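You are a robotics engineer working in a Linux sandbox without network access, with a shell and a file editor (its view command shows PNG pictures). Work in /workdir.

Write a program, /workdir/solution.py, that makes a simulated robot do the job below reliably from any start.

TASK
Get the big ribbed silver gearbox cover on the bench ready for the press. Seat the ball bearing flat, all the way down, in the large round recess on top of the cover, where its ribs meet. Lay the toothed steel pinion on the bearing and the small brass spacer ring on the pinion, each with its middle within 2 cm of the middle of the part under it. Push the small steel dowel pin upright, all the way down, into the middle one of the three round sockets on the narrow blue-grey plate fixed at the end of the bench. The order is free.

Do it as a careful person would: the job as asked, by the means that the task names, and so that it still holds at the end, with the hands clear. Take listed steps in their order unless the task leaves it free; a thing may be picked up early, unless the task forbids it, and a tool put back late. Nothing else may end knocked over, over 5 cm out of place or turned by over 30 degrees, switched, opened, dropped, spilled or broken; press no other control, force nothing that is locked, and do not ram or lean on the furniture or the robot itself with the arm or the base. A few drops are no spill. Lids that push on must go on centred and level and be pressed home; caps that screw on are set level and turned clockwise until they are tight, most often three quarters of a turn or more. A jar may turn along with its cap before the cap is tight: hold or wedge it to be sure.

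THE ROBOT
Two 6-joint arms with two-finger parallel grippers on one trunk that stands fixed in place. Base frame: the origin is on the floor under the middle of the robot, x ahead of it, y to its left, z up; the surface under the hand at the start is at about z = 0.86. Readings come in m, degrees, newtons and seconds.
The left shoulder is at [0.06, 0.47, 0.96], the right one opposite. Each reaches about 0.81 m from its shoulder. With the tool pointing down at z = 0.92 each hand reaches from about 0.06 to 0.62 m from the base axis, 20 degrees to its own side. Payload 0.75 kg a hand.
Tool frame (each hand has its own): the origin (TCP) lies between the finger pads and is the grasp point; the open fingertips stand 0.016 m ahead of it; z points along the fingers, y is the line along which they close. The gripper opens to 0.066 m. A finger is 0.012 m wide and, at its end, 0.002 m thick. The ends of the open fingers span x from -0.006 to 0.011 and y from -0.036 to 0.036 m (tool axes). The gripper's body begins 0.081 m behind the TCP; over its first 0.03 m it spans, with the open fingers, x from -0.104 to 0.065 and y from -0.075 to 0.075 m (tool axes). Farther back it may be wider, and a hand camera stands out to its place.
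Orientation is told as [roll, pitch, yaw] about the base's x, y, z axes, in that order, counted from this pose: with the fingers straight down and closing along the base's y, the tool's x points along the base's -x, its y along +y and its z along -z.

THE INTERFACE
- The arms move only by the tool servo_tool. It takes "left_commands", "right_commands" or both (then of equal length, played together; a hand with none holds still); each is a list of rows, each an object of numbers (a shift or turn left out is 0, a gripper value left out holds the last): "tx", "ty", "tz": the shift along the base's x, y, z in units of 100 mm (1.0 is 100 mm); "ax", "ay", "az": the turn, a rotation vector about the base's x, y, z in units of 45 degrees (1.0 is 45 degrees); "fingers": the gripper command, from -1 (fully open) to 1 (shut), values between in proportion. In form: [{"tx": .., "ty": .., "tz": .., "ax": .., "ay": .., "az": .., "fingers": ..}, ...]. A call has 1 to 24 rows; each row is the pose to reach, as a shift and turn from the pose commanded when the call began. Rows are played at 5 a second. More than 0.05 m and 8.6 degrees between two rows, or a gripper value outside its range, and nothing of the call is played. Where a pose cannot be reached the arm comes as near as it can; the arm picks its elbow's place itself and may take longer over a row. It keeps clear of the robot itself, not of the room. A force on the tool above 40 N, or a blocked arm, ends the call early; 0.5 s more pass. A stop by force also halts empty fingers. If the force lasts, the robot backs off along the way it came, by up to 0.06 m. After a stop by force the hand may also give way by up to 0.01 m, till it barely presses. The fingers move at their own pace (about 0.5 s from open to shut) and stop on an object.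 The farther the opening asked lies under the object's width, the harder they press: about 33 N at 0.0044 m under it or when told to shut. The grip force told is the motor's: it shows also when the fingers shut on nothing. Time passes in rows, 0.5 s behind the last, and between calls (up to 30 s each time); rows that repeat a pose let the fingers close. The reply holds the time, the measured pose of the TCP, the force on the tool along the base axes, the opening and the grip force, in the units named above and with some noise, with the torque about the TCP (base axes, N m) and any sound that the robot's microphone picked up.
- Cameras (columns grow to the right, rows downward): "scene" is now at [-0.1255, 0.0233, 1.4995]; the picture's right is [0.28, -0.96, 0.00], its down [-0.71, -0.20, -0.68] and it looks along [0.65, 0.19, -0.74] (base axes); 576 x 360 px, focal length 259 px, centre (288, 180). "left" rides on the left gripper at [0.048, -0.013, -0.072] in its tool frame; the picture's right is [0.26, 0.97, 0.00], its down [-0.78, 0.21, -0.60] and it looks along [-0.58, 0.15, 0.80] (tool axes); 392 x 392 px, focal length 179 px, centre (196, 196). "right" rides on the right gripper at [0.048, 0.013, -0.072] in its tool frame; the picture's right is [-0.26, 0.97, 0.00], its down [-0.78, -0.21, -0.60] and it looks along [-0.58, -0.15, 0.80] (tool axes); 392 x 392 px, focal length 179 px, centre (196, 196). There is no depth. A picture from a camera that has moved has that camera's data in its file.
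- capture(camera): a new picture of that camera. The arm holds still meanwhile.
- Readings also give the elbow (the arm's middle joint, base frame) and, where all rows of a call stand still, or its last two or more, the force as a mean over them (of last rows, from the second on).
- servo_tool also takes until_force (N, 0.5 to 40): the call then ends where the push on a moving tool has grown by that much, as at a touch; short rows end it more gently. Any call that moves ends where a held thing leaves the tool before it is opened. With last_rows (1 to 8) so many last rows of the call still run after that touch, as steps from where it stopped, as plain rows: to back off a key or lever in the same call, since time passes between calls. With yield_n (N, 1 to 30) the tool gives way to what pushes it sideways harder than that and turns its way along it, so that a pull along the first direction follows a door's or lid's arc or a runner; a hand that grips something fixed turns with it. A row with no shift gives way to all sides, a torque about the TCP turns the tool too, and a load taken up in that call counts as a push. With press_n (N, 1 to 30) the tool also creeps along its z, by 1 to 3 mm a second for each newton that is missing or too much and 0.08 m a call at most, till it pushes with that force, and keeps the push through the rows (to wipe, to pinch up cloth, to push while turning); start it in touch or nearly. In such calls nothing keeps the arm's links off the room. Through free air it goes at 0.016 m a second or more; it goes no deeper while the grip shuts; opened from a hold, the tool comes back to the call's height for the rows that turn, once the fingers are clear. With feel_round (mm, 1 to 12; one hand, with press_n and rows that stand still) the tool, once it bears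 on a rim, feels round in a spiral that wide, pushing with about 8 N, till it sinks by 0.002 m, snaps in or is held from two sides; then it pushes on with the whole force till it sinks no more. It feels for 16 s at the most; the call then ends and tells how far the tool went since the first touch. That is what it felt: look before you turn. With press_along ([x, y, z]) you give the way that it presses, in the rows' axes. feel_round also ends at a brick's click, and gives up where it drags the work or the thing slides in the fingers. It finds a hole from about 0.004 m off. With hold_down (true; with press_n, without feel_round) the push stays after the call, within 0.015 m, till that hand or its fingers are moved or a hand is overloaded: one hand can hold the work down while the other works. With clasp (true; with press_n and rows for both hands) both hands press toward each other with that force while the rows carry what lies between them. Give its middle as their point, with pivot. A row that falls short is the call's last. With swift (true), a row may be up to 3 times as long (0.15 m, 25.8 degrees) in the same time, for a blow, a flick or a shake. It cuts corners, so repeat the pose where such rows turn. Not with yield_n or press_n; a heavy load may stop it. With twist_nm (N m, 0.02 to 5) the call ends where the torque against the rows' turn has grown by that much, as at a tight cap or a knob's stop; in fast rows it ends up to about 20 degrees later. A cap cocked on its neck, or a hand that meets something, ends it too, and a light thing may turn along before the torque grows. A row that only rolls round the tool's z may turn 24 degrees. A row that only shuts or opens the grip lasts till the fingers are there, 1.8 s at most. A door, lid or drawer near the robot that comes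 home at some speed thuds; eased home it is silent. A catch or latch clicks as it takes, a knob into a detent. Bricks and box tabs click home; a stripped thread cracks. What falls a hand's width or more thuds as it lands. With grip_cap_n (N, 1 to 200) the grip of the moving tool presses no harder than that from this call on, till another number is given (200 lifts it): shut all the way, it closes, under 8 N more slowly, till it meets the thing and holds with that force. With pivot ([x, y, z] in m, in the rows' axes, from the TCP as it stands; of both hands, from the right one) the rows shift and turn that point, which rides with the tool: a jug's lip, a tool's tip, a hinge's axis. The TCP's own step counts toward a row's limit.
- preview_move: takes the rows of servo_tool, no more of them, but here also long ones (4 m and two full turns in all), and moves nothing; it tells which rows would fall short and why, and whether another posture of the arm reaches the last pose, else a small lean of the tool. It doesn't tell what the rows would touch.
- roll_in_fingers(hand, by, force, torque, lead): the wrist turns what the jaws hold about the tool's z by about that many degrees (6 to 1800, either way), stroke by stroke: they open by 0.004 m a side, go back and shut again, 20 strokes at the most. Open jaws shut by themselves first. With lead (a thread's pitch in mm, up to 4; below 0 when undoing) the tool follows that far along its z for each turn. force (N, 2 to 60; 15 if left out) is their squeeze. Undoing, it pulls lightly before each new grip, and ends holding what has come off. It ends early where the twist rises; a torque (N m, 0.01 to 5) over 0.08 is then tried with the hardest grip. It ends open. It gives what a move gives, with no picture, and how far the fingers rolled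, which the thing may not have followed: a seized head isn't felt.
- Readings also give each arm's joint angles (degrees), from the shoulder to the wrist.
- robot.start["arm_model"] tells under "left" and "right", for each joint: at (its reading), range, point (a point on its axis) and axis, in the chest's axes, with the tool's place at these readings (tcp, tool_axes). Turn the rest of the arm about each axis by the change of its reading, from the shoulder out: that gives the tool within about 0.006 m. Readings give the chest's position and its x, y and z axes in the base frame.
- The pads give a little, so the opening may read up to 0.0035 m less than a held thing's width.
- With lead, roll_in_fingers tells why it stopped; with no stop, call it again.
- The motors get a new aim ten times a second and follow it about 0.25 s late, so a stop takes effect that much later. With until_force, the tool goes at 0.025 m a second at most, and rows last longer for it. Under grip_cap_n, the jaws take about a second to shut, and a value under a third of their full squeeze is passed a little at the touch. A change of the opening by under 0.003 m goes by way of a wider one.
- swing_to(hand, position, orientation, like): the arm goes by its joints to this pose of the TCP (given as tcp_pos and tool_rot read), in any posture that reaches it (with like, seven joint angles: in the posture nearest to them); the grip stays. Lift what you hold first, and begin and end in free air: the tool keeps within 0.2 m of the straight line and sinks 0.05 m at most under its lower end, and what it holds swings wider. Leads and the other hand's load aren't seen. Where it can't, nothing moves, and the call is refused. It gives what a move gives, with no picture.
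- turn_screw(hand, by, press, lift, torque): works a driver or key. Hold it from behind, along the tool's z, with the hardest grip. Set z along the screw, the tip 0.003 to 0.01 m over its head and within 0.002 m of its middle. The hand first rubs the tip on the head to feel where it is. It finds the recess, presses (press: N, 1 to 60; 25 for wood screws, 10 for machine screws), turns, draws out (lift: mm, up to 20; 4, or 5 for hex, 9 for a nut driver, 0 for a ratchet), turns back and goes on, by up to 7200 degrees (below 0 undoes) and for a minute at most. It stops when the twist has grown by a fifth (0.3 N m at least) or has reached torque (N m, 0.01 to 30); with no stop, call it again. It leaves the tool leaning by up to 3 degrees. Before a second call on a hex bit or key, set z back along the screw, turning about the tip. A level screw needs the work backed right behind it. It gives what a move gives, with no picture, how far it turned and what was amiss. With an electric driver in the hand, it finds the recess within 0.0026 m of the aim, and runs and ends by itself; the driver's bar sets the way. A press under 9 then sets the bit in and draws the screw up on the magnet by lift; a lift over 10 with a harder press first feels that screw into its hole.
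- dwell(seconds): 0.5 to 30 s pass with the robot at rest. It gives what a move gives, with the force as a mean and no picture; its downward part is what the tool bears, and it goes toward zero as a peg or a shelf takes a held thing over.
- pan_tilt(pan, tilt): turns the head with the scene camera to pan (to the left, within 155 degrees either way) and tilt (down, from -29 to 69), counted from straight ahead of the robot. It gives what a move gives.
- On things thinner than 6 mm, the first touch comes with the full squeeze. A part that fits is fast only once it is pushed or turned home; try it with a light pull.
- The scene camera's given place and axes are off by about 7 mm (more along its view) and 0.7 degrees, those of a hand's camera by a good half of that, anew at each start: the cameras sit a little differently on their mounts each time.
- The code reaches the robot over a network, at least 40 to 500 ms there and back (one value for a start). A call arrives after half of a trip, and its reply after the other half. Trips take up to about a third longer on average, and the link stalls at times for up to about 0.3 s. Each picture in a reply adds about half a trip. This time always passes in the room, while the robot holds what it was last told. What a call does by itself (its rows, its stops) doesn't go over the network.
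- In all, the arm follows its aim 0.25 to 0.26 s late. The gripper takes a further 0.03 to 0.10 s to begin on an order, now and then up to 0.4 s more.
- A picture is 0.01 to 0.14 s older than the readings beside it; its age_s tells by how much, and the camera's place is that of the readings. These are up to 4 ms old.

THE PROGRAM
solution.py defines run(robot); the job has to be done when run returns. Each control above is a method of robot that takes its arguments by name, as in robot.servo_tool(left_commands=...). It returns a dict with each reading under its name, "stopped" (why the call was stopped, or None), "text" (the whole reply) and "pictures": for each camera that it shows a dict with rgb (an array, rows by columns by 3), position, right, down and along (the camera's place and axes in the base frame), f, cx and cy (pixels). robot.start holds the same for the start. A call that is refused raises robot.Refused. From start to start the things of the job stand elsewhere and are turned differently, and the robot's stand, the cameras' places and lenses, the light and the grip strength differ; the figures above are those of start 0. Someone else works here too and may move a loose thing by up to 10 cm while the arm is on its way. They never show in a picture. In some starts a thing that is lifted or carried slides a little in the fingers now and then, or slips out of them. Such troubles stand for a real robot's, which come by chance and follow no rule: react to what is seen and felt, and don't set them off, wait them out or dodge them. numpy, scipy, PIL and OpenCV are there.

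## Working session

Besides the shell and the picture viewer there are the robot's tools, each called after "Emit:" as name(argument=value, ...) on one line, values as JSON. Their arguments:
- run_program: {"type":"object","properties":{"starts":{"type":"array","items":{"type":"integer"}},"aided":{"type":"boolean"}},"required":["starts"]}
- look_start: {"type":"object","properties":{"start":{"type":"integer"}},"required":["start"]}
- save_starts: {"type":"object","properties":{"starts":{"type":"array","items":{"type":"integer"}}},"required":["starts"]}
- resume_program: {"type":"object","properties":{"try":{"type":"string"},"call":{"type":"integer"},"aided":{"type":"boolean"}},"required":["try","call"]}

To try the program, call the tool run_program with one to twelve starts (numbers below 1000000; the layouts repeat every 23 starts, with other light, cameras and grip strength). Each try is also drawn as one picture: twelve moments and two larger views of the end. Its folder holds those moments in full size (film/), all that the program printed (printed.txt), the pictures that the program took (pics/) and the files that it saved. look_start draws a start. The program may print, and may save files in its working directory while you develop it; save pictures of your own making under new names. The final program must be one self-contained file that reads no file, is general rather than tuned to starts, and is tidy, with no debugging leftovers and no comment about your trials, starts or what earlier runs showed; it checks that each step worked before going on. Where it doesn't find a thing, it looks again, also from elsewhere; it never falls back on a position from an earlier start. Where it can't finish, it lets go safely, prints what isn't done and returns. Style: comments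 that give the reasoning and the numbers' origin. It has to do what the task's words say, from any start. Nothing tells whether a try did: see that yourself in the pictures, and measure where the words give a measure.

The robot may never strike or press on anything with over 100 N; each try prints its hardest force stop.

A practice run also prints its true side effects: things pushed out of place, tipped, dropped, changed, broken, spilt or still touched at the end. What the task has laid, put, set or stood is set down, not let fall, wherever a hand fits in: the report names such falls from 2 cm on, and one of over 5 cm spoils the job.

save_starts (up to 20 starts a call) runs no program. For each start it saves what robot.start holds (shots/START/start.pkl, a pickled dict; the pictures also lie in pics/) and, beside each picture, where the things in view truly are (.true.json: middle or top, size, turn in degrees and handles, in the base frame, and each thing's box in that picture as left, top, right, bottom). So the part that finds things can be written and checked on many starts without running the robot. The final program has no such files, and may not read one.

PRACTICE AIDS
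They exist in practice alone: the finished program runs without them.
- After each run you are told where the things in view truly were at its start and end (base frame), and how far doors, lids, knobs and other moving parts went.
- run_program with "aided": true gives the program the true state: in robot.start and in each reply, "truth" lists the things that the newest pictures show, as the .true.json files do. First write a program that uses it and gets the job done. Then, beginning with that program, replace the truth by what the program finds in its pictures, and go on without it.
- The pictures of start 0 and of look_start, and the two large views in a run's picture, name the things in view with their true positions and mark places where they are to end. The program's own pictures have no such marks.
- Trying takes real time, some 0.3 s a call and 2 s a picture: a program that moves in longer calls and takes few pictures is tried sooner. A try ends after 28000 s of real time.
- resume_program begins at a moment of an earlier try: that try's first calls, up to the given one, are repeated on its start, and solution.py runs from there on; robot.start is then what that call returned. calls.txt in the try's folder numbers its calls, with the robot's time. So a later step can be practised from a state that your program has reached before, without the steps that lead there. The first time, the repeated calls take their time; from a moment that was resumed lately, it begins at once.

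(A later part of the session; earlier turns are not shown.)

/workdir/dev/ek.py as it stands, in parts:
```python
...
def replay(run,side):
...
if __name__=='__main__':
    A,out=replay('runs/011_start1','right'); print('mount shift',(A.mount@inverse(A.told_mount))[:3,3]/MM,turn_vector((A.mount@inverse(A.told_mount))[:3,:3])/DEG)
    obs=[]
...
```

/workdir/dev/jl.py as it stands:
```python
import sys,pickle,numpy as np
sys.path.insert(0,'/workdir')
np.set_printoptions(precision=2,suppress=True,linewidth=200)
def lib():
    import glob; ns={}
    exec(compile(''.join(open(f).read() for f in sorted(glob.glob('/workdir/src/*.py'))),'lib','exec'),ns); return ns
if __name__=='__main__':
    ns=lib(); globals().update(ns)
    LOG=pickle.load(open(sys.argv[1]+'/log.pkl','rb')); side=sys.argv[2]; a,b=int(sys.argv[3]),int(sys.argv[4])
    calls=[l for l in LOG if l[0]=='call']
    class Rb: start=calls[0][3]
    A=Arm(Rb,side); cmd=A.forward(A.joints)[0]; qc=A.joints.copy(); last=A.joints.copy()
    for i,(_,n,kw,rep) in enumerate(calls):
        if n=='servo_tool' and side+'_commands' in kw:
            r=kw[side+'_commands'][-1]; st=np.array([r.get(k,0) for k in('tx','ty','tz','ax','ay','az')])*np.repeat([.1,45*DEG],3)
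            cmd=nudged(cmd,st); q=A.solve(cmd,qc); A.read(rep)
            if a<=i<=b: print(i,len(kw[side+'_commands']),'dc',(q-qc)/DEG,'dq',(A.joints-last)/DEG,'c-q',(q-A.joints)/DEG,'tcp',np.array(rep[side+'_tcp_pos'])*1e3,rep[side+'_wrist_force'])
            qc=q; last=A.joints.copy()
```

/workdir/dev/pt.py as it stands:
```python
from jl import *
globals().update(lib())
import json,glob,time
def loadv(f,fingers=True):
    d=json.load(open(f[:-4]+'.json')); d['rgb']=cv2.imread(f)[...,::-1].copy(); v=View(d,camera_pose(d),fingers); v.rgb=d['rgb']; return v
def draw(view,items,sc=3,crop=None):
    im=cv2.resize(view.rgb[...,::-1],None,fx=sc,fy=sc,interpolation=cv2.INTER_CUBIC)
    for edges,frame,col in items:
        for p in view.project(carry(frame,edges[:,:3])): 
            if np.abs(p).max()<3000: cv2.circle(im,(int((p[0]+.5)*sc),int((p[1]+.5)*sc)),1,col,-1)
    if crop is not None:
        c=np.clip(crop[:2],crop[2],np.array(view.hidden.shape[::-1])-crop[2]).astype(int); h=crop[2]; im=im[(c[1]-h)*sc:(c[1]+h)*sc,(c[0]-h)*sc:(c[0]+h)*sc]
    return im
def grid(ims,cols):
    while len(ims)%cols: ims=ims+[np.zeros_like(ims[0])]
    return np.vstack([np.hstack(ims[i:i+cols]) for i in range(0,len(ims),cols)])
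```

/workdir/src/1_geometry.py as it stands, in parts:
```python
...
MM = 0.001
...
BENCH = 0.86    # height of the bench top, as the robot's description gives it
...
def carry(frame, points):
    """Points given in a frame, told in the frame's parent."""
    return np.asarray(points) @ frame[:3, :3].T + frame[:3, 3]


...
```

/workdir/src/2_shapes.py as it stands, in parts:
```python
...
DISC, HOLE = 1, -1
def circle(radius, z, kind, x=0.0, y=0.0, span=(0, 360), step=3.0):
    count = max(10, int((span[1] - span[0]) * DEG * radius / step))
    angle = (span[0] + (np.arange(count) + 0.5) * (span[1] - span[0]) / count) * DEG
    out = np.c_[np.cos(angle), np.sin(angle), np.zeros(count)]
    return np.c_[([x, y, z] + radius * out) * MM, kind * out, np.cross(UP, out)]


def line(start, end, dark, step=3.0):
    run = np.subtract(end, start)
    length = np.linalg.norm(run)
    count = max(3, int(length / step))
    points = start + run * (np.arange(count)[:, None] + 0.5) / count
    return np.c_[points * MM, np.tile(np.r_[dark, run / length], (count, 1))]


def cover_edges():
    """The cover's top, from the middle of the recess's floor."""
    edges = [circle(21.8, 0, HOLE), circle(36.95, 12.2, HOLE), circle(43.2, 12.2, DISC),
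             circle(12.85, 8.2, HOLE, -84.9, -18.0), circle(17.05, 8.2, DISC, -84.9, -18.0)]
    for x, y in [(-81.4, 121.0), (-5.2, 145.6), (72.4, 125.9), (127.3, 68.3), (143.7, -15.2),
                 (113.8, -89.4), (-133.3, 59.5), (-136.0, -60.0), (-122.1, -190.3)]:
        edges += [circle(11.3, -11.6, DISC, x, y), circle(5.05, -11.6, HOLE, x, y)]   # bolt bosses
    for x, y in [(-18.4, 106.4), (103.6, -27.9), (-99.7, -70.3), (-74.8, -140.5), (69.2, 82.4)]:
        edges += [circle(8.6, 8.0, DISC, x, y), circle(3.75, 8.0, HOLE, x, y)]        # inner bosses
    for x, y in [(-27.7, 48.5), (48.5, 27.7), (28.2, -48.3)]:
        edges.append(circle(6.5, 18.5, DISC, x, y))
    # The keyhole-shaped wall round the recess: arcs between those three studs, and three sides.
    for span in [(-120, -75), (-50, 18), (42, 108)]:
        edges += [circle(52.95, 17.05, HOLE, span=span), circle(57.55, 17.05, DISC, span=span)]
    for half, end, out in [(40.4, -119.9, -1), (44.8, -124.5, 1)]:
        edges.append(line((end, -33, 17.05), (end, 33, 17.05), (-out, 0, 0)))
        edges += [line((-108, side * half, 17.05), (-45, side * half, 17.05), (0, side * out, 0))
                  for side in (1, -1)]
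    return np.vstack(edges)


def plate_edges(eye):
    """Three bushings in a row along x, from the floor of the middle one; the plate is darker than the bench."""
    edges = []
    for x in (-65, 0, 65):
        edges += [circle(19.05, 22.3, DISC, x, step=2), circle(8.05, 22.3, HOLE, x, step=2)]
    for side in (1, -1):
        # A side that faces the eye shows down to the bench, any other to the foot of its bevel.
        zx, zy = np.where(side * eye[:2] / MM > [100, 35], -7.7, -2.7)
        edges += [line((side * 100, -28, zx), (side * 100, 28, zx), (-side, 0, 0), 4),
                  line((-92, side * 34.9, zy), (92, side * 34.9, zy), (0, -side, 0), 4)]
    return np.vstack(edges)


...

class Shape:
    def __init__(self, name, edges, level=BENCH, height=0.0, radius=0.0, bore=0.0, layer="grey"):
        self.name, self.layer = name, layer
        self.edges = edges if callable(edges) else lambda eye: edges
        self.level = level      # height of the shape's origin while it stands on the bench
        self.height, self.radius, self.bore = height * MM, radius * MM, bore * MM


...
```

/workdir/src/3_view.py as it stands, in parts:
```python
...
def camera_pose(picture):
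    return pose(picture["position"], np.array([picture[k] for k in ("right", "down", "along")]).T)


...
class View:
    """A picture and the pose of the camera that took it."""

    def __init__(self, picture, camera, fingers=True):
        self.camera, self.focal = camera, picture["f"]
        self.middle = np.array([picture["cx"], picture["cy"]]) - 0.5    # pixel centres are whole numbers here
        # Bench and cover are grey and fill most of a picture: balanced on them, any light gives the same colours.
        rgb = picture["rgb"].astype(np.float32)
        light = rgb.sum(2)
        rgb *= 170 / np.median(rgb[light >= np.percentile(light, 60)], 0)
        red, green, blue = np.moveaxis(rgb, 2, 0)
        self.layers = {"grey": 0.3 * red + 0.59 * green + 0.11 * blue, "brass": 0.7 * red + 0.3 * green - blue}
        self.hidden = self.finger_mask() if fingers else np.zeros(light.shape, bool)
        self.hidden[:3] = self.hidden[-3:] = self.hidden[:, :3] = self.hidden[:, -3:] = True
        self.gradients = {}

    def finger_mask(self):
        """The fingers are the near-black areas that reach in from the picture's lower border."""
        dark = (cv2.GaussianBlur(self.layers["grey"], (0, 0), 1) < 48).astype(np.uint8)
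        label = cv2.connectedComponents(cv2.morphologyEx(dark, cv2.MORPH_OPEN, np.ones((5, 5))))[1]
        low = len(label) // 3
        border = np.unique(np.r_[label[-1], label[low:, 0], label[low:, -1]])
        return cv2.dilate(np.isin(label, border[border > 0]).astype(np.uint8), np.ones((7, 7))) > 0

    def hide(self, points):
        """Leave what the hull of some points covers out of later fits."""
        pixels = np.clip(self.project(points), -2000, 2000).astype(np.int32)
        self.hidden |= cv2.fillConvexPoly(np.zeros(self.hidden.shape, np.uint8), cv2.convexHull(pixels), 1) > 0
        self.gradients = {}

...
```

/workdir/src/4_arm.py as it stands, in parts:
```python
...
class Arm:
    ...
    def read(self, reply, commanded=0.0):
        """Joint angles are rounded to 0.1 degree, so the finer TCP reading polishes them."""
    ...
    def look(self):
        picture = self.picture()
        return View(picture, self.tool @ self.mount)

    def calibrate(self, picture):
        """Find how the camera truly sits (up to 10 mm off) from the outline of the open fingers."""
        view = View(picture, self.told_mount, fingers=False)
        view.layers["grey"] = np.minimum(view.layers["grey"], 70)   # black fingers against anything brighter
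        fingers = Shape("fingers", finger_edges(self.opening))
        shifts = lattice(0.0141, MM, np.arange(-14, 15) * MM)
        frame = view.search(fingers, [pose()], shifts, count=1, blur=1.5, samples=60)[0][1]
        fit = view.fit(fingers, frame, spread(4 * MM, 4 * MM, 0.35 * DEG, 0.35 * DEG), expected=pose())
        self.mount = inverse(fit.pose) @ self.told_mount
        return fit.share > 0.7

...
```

View /workdir/v/a.png

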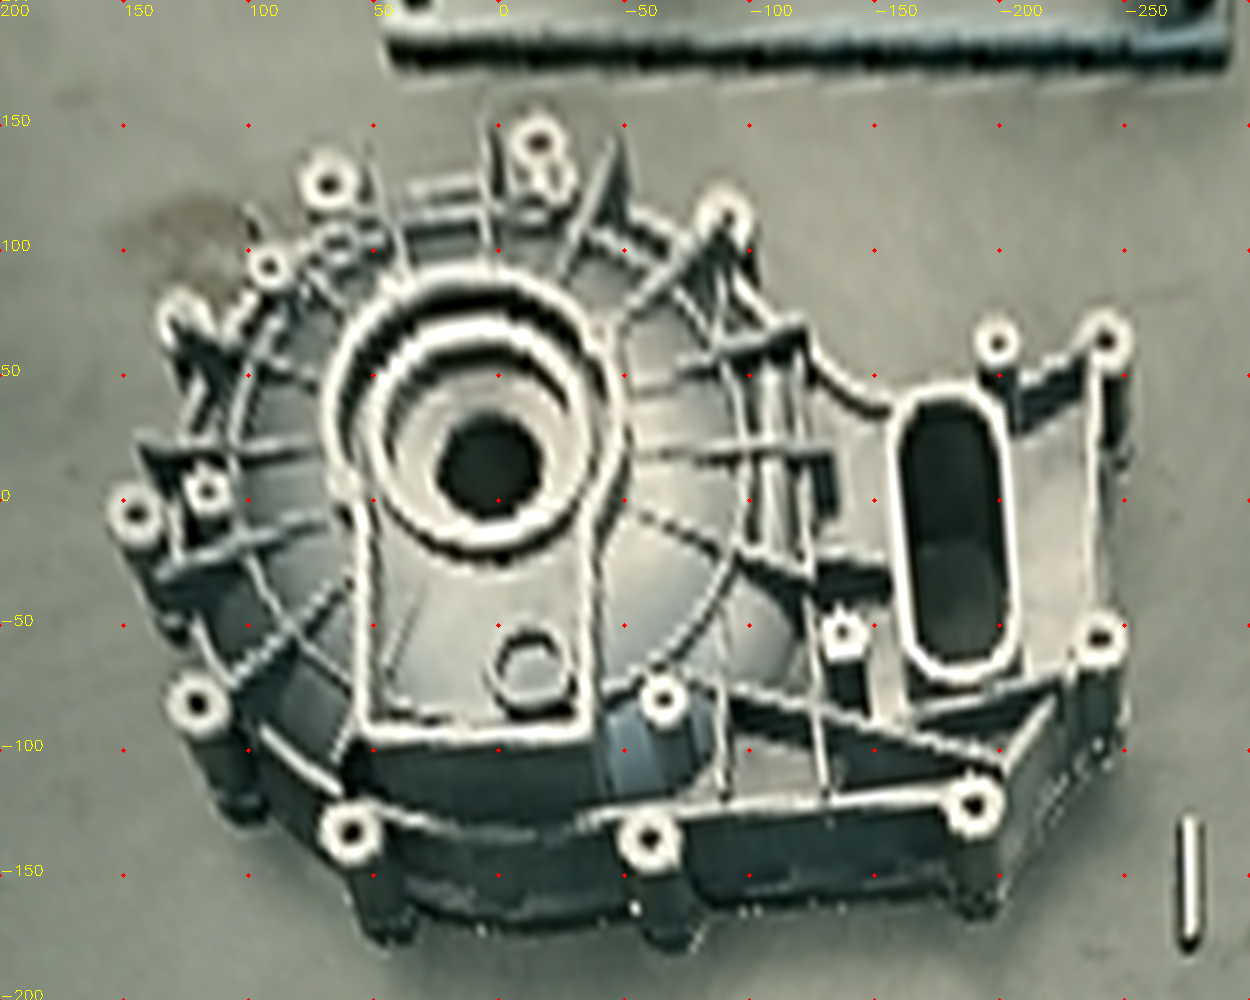

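```bash
cd /workdir; python3 - <<'E'
s=open('src/2_shapes.py').read()
s=s.replace('''def cover_edges():
    """The cover's top, from the middle of the recess's floor."""
    edges = [circle(21.8, 0, HOLE), circle(36.95, 12.2, HOLE), circle(43.2, 12.2, DISC),
             circle(12.85, 8.2, HOLE, -84.9, -18.0), circle(17.05, 8.2, DISC, -84.9, -18.0)]
    for x, y in [(-81.4, 121.0), (-5.2, 145.6), (72.4, 125.9), (127.3, 68.3), (143.7, -15.2),
                 (113.8, -89.4), (-133.3, 59.5), (-136.0, -60.0), (-122.1, -190.3)]:
        edges += [circle(11.3, -11.6, DISC, x, y), circle(5.05, -11.6, HOLE, x, y)]   # bolt bosses
''','''RECESS_EDGES = np.vstack([circle(21.8, 0, HOLE), circle(36.95, 12.2, HOLE), circle(43.2, 12.2, DISC)])
BOLT_BOSSES = [(-122.1, -190.3), (-136.0, -60.0), (-133.3, 59.5), (-81.4, 121.0), (-5.2, 145.6),
               (72.4, 125.9), (127.3, 68.3), (143.7, -15.2), (113.8, -89.4)]


def cover_edges():
    """The cover's top, from the middle of the recess's floor."""
    edges = [RECESS_EDGES, circle(12.85, 8.2, HOLE, -84.9, -18.0), circle(17.05, 8.2, DISC, -84.9, -18.0)]
    for x, y in BOLT_BOSSES:
        edges += [circle(11.3, -11.6, DISC, x, y), circle(5.05, -11.6, HOLE, x, y)]
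''')
s=s.replace('''def plate_edges(eye):
    """Three bushings in a row along x, from the floor of the middle one; the plate is darker than the bench."""
    edges = []
    for x in (-65, 0, 65):
        edges += [circle(19.05, 22.3, DISC, x, step=2), circle(8.05, 22.3, HOLE, x, step=2)]
''','''def socket_edges(x):
    return np.vstack([circle(19.05, 22.3, DISC, x, step=2), circle(8.05, 22.3, HOLE, x, step=2)])


def plate_edges(eye):
    """Three sockets in a row along x, from the floor of the middle one; the plate is darker than the bench."""
    edges = [socket_edges(x) for x in (-65, 0, 65)]
''')
a=s.index('class Shape:')
s=s[:a]+'''def finger_hull(opening, side):
    """Points on the four long edges of one wedge-shaped finger, in the tool frame."""
    back = np.arange(0, 80, 10.0)       # distance from the tip; the slopes are those of finger_edges
    return np.vstack([np.c_[x, side * (opening / MM / 2 + y), 15.5 - back] * MM
                      for x in (-1 - 0.36 * back, 8.6 + 0.21 * back) for y in (0 * back, 2.5 + 0.41 * back)])


def block(corners, margin, top):
    """An upright obstacle: a polygon (or line, or point) grown by margin, and the height of its top."""
    return np.c_[corners, np.full(len(corners), top)] * MM, margin * MM


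class Shape:
    def __init__(self, name, edges, level=BENCH, height=0.0, radius=0.0, bore=0.0, layer="grey", blocks=()):
        self.name, self.layer, self.blocks = name, layer, blocks
        self.edges = edges if callable(edges) else lambda eye: edges
        self.level = level      # height of the shape's origin while it lies on the bench
        self.height, self.radius, self.bore = height * MM, radius * MM, bore * MM

    def hull(self, frame):
        """Points round both ends of a round part."""
        rims = [circle(self.radius / MM + 1, z, DISC, step=8)[:, :3] for z in (0, self.height / MM)]
        points = np.vstack(rims)
        return carry(frame, points[:, [2, 0, 1]] - [self.height / 2, 0, 0] if self is PIN else points)


def ring(name, height, radius, bore, circles, layer="grey"):
    """A ring-shaped part, from the middle of its underside."""
    edges = np.vstack([circle(r, height, kind, step=2) for r, kind in circles])
    return Shape(name, edges, BENCH, height, radius, bore, layer, [block([(0, 0)], radius, height)])


# The height of the cover and of the plate is the depth of the hole that takes a part.
COVER = Shape("cover", cover_edges(), BENCH + 0.051, height=12.2, blocks=[
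    block(BOLT_BOSSES + [(30, -140), (64, -242), (-55, -240)], 10, -11),    # flange
    block([(0, 0)], 112, 8), block([(-50, -175), (10, -175)], 28, 10),      # ribbed dome, oval collar
    block([(0, 0), (-75, 0)], 55, 18)])                                     # wall round the recess
PLATE = Shape("socket plate", plate_edges, BENCH + 0.008, height=22.3, blocks=[
    block([(-100, -35), (100, -35), (100, 35), (-100, 35)], 0, 2), block([(-65, 0), (65, 0)], 20, 22.3)])
PIN = Shape("dowel pin", pin_edges, BENCH + 0.006, height=50, radius=6, blocks=[block([(-20, 0), (20, 0)], 7, 6)])
BEARING = ring("ball bearing", 17, 36, 17.5, [(35.2, DISC), (31.1, HOLE), (22.3, DISC), (18.35, HOLE)])
PINION = ring("pinion", 22, 36, 12.5, [(24.4, HOLE), (19.75, DISC), (13.15, HOLE)])
SPACER = ring("spacer ring", 12, 19, 10.5, [(18.6, DISC), (10.95, HOLE)], layer="brass")

# Features that are quick to search for because they look the same however their owner is turned.
RECESS = Shape("recess", RECESS_EDGES, COVER.level)
SOCKET = Shape("socket", socket_edges(0), PLATE.level)
# From afar the pin is only a bright streak between two dark ones.
STREAK = Shape("streak", np.vstack([line((-22, side * y, 3), (22, side * y, 3), (0, side * dark, 0), 4)
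                                    for side in (1, -1) for y, dark in ((3, 1), (8.5, -1))]), PIN.level)


'''
open('src/2_shapes.py','w').write(s)

s=open('src/3_view.py').read()
s=s.replace("def __init__(self, picture, camera, fingers=True):","def __init__(self, picture, camera):")
s=s.replace("self.finger_mask() if fingers else np.zeros(light.shape, bool)","np.zeros(light.shape, bool)")
a=s.index("    def finger_mask"); b=s.index("    def hide(")
s=s[:a]+s[b:]
s=s.replace('''        self.hidden |= cv2.fillConvexPoly(np.zeros(self.hidden.shape, np.uint8), cv2.convexHull(pixels), 1) > 0
''','''        mask = cv2.fillConvexPoly(np.zeros(self.hidden.shape, np.uint8), cv2.convexHull(pixels), 1)
        self.hidden |= cv2.dilate(mask, np.ones((5, 5))) > 0
''')
open('src/3_view.py','w').write(s)
s=open('src/4_arm.py').read()
s=s.replace("View(picture, self.told_mount, fingers=False)","View(picture, self.told_mount)")
s=s.replace('''        return View(picture, self.tool @ self.mount)
''','''        view = View(picture, self.tool @ self.mount)
        for side in (1, -1):
            view.hide(carry(self.tool, finger_hull(self.opening, side)))
        return view
''')
open('src/4_arm.py','w').write(s)
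s=open('dev/pt.py').read()
s=s.replace("View(d,camera_pose(d),fingers)","View(d,camera_pose(d))")
open('dev/pt.py','w').write(s)
E
cat > dev/fm.py <<'E'
from ek import *
ims=[]
for run,side,idx in (('runs/008_start1','left',(0,4,12,20)),('runs/011_start1','right',(0,5,7,10))):
    A,out=replay(run,side)
    for i in idx:
        o=out[i]; v=View(o['pic'],A.mount)
        for s in (1,-1): v.hide(finger_hull(o['w'],s))
        im=(o['pic']['rgb'][...,::-1]/255.)**.6*255; im=im.astype(np.uint8).copy(); c,_=cv2.findContours(v.hidden.astype(np.uint8),cv2.RETR_LIST,cv2.CHAIN_APPROX_NONE); cv2.drawContours(im,c,-1,(0,0,255)); ims.append(im)
cv2.imwrite('v/a.png',grid(ims,4))
E
python3 dev/fm.py
```

```text
none 9 [ 29.29  55.58  13.58   2.7  107.28   3.  ]
```

View /workdir/v/a.png

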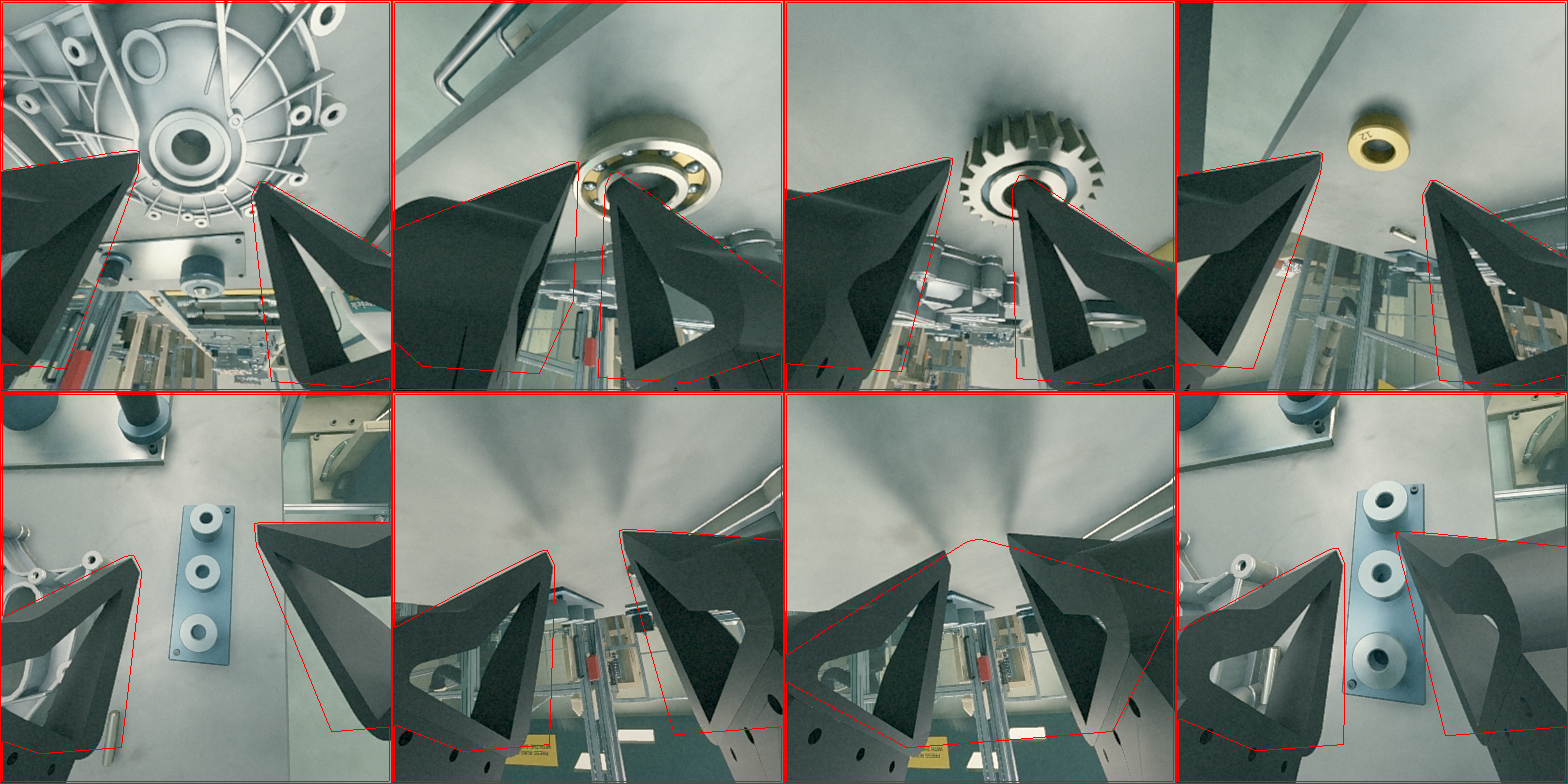

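```bash
cd /workdir && wc -l src/* dev/* && cat src/1_geometry.py src/2_shapes.py
```

```text
    92 src/1_geometry.py
   145 src/2_shapes.py
   141 src/3_view.py
   252 src/4_arm.py
     4 dev/ba1.pkl
    54 dev/ba1.py
    10 dev/ba1l.pkl
   100 dev/ba2.pkl
    36 dev/ba2.py
   228 dev/ba2s.pkl
     8 dev/ba3.pkl
    22 dev/ba3.py
     4 dev/ba4.pkl
    20 dev/ba4.py
    24 dev/ba5.py
     5 dev/build.sh
    27 dev/cal.py
    10 dev/cq.py
    14 dev/cv.py
    82 dev/edge.py
    37 dev/ek.py
    25 dev/ek2.py
    39 dev/ek3.py
    16 dev/fing.py
    18 dev/fing2.py
    46 dev/fing3.py
     9 dev/fm.py
    30 dev/hook.py
    18 dev/jl.py
    26 dev/kin.py
    14 dev/mont.py
    18 dev/plot.py
    16 dev/pt.py
     8 dev/pv.py
    17 dev/sc.py
    10 dev/sv.py
    43 dev/t1.py
    55 dev/t2.py
    55 dev/t3.py
    48 dev/t4.py
     4 dev/t5.py
    25 dev/vis0.py
    44 dev/x0.py
  1899 total
"""Get the gearbox cover ready for the press.

The left arm seats the bearing and lays the pinion and the spacer on it; the
right arm stands the dowel pin in the middle socket.

The arms read a centimetre or more wrong, while the bearing has 0.5 mm of play
and the pin 1 mm.  So the head camera only tells roughly where things are.
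All fine work goes by the hand cameras: an edge model of each part is fitted to
the picture, which gives its pose against the fingers seen in the same camera.
Lengths are in metres, except in the tables of the parts' shapes (millimetres).
"""
import itertools

import cv2
import numpy as np

MM = 0.001
DEG = np.pi / 180
UP = np.array([0.0, 0.0, 1.0])
BENCH = 0.86    # height of the bench top, as the robot's description gives it


class Trouble(Exception):
    """A step did not work out; the caller looks again and retries."""


# ---------------------------------------------------------------- geometry

def turn(vector):
    """Rotation matrix of a rotation vector."""
    return cv2.Rodrigues(np.array(vector, float))[0]


def turn_vector(rotation):
    """Rotation vector of a rotation matrix."""
    skew = (rotation - rotation.T)[[2, 0, 1], [1, 2, 0]] / 2
    sine, cosine = np.linalg.norm(skew), (np.trace(rotation) - 1) / 2
    if sine < 1e-6:
        return skew if cosine > 0 else cv2.Rodrigues(rotation.copy())[0].ravel()
    return skew * np.arctan2(sine, cosine) / sine


def pose(place=(0, 0, 0), rotation=np.eye(3)):
    """4 x 4 pose; rounded axes are squared up."""
    u, _, vt = np.linalg.svd(rotation)
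    out = np.eye(4)
    out[:3, :3], out[:3, 3] = u @ vt, place
    return out


inverse = np.linalg.inv


def carry(frame, points):
    """Points given in a frame, told in the frame's parent."""
    return np.asarray(points) @ frame[:3, :3].T + frame[:3, 3]


def raised(frame, height):
    return pose(height * UP) @ frame


def gap(goal, frame):
    """Shift and turn (base axes) that take frame to goal."""
    return np.r_[goal[:3, 3] - frame[:3, 3], turn_vector(goal[:3, :3] @ frame[:3, :3].T)]


def nudged(frame, step):
    """The frame shifted, and turned about its own origin."""
    return pose(frame[:3, 3] + step[:3], turn(step[3:]) @ frame[:3, :3])


def levelling(axis):
    """The shortest turn that takes an axis straight up."""
    normal = np.cross(axis, UP)
    sine = np.linalg.norm(normal)
    return turn(normal * np.arctan2(sine, axis[2]) / max(sine, 1e-9))


def slant(frame):
    return np.arccos(np.clip(frame[2, 2], -1, 1))


def facing(heading, lean, spin=0.0):
    """Tool axes: fingers down, leaning forward towards heading, spun about their length."""
    return turn(heading * UP) @ turn([0, -lean, 0]) @ np.diag([-1.0, 1, -1]) @ turn(spin * UP)


def wrapped(angle):
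    return (angle + np.pi) % (2 * np.pi) - np.pi


# ------------------------------------------------------------------ shapes
# A shape is a table of edge samples: the point, the direction from the bright
# side of the edge to the dark one, and the edge's own direction.  Flat machined
# tops show brighter than the bevels, walls and holes round them, so most edges
# are the borders of top faces.  The sizes were measured on close-up pictures.

DISC, HOLE = 1, -1


def circle(radius, z, kind, x=0.0, y=0.0, span=(0, 360), step=3.0):
    count = max(10, int((span[1] - span[0]) * DEG * radius / step))
    angle = (span[0] + (np.arange(count) + 0.5) * (span[1] - span[0]) / count) * DEG
    out = np.c_[np.cos(angle), np.sin(angle), np.zeros(count)]
    return np.c_[([x, y, z] + radius * out) * MM, kind * out, np.cross(UP, out)]


def line(start, end, dark, step=3.0):
    run = np.subtract(end, start)
    length = np.linalg.norm(run)
    count = max(3, int(length / step))
    points = start + run * (np.arange(count)[:, None] + 0.5) / count
    return np.c_[points * MM, np.tile(np.r_[dark, run / length], (count, 1))]


RECESS_EDGES = np.vstack([circle(21.8, 0, HOLE), circle(36.95, 12.2, HOLE), circle(43.2, 12.2, DISC)])
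BOLT_BOSSES = [(-122.1, -190.3), (-136.0, -60.0), (-133.3, 59.5), (-81.4, 121.0), (-5.2, 145.6),
               (72.4, 125.9), (127.3, 68.3), (143.7, -15.2), (113.8, -89.4)]


def cover_edges():
    """The cover's top, from the middle of the recess's floor."""
    edges = [RECESS_EDGES, circle(12.85, 8.2, HOLE, -84.9, -18.0), circle(17.05, 8.2, DISC, -84.9, -18.0)]
    for x, y in BOLT_BOSSES:
        edges += [circle(11.3, -11.6, DISC, x, y), circle(5.05, -11.6, HOLE, x, y)]
    for x, y in [(-18.4, 106.4), (103.6, -27.9), (-99.7, -70.3), (-74.8, -140.5), (69.2, 82.4)]:
        edges += [circle(8.6, 8.0, DISC, x, y), circle(3.75, 8.0, HOLE, x, y)]        # inner bosses
    for x, y in [(-27.7, 48.5), (48.5, 27.7), (28.2, -48.3)]:
        edges.append(circle(6.5, 18.5, DISC, x, y))
    # The keyhole-shaped wall round the recess: arcs between those three studs, and three sides.
    for span in [(-120, -75), (-50, 18), (42, 108)]:
        edges += [circle(52.95, 17.05, HOLE, span=span), circle(57.55, 17.05, DISC, span=span)]
    for half, end, out in [(40.4, -119.9, -1), (44.8, -124.5, 1)]:
        edges.append(line((end, -33, 17.05), (end, 33, 17.05), (-out, 0, 0)))
        edges += [line((-108, side * half, 17.05), (-45, side * half, 17.05), (0, side * out, 0))
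                  for side in (1, -1)]
    return np.vstack(edges)


def socket_edges(x):
    return np.vstack([circle(19.05, 22.3, DISC, x, step=2), circle(8.05, 22.3, HOLE, x, step=2)])


def plate_edges(eye):
    """Three sockets in a row along x, from the floor of the middle one; the plate is darker than the bench."""
    edges = [socket_edges(x) for x in (-65, 0, 65)]
    for side in (1, -1):
        # A side that faces the eye shows down to the bench, any other to the foot of its bevel.
        zx, zy = np.where(side * eye[:2] / MM > [100, 35], -7.7, -2.7)
        edges += [line((side * 100, -28, zx), (side * 100, 28, zx), (-side, 0, 0), 4),
                  line((-92, side * 34.9, zy), (92, side * 34.9, zy), (0, -side, 0), 4)]
    return np.vstack(edges)


def finger_edges(opening):
    """Outline of the black fingers in the tool frame: tip, back edge and front ridge of each."""
    edges = []
    for side in (1, -1):
        def at(x, y, z):
            return x, side * (opening / MM / 2 + y), z
        edges += [line(at(-2, 0, 14.8), at(5, 0, 15.3), (0, 0, -1), 0.6),
                  line(at(-2, 0.3, 12), at(-20.7, 5.5, -40), (1, 0, 0), 1.8),
                  line(at(8.9, 3.1, 14), at(13, 11.1, -5.5), (-1, 0, 0), 1)]
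    return np.vstack(edges)


def pin_edges(eye):
    """Outline of the 12 x 50 mm pin (axis x, from its middle) as seen from eye; its flanks are dark."""
    eye = eye / MM
    distance = np.hypot(*eye[1:])
    towards = np.arctan2(eye[2], eye[1])
    graze = np.arccos(min(6 / distance, 1))
    edges = []
    for angle in (towards - graze, towards + graze):
        out = np.array([0, np.cos(angle), np.sin(angle)])
        edges.append(line(6 * out - [23, 0, 0], 6 * out + [23, 0, 0], -out, 1.5))
    for end in (1, -1):
        # An end that faces the eye shows the far half of its rim as outline, the other end the near half.
        angle = towards + np.pi * (end * eye[0] > 25) + np.linspace(-1, 1, 11)
        out = np.c_[np.zeros(11), np.cos(angle), np.sin(angle)]
        edges.append(np.c_[(5.7 * out + [24.5 * end, 0, 0]) * MM, -out - [end, 0, 0], np.cross([1, 0, 0], out)])
    return np.vstack(edges)


def finger_hull(opening, side):
    """Points on the four long edges of one wedge-shaped finger, in the tool frame."""
    back = np.arange(0, 80, 10.0)       # distance from the tip; the slopes are those of finger_edges
    return np.vstack([np.c_[x, side * (opening / MM / 2 + y), 15.5 - back] * MM
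                      for x in (-1 - 0.36 * back, 8.6 + 0.21 * back) for y in (0 * back, 2.5 + 0.41 * back)])


def block(corners, margin, top):
    """An upright obstacle: a polygon (or line, or point) grown by margin, and the height of its top."""
    return np.c_[corners, np.full(len(corners), top)] * MM, margin * MM


class Shape:
    def __init__(self, name, edges, level=BENCH, height=0.0, radius=0.0, bore=0.0, layer="grey", blocks=()):
        self.name, self.layer, self.blocks = name, layer, blocks
        self.edges = edges if callable(edges) else lambda eye: edges
        self.level = level      # height of the shape's origin while it lies on the bench
        self.height, self.radius, self.bore = height * MM, radius * MM, bore * MM

    def hull(self, frame):
        """Points round both ends of a round part."""
        rims = [circle(self.radius / MM + 1, z, DISC, step=8)[:, :3] for z in (0, self.height / MM)]
        points = np.vstack(rims)
        return carry(frame, points[:, [2, 0, 1]] - [self.height / 2, 0, 0] if self is PIN else points)


def ring(name, height, radius, bore, circles, layer="grey"):
    """A ring-shaped part, from the middle of its underside."""
    edges = np.vstack([circle(r, height, kind, step=2) for r, kind in circles])
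    return Shape(name, edges, BENCH, height, radius, bore, layer, [block([(0, 0)], radius, height)])


# The height of the cover and of the plate is the depth of the hole that takes a part.
COVER = Shape("cover", cover_edges(), BENCH + 0.051, height=12.2, blocks=[
    block(BOLT_BOSSES + [(30, -140), (64, -242), (-55, -240)], 10, -11),    # flange
    block([(0, 0)], 112, 8), block([(-50, -175), (10, -175)], 28, 10),      # ribbed dome, oval collar
    block([(0, 0), (-75, 0)], 55, 18)])                                     # wall round the recess
PLATE = Shape("socket plate", plate_edges, BENCH + 0.008, height=22.3, blocks=[
    block([(-100, -35), (100, -35), (100, 35), (-100, 35)], 0, 2), block([(-65, 0), (65, 0)], 20, 22.3)])
PIN = Shape("dowel pin", pin_edges, BENCH + 0.006, height=50, radius=6, blocks=[block([(-20, 0), (20, 0)], 7, 6)])
BEARING = ring("ball bearing", 17, 36, 17.5, [(35.2, DISC), (31.1, HOLE), (22.3, DISC), (18.35, HOLE)])
PINION = ring("pinion", 22, 36, 12.5, [(24.4, HOLE), (19.75, DISC), (13.15, HOLE)])
SPACER = ring("spacer ring", 12, 19, 10.5, [(18.6, DISC), (10.95, HOLE)], layer="brass")

# Features that are quick to search for because they look the same however their owner is turned.
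RECESS = Shape("recess", RECESS_EDGES, COVER.level)
SOCKET = Shape("socket", socket_edges(0), PLATE.level)
# From afar the pin is only a bright streak between two dark ones.
STREAK = Shape("streak", np.vstack([line((-22, side * y, 3), (22, side * y, 3), (0, side * dark, 0), 4)
                                    for side in (1, -1) for y, dark in ((3, 1), (8.5, -1))]), PIN.level)
```

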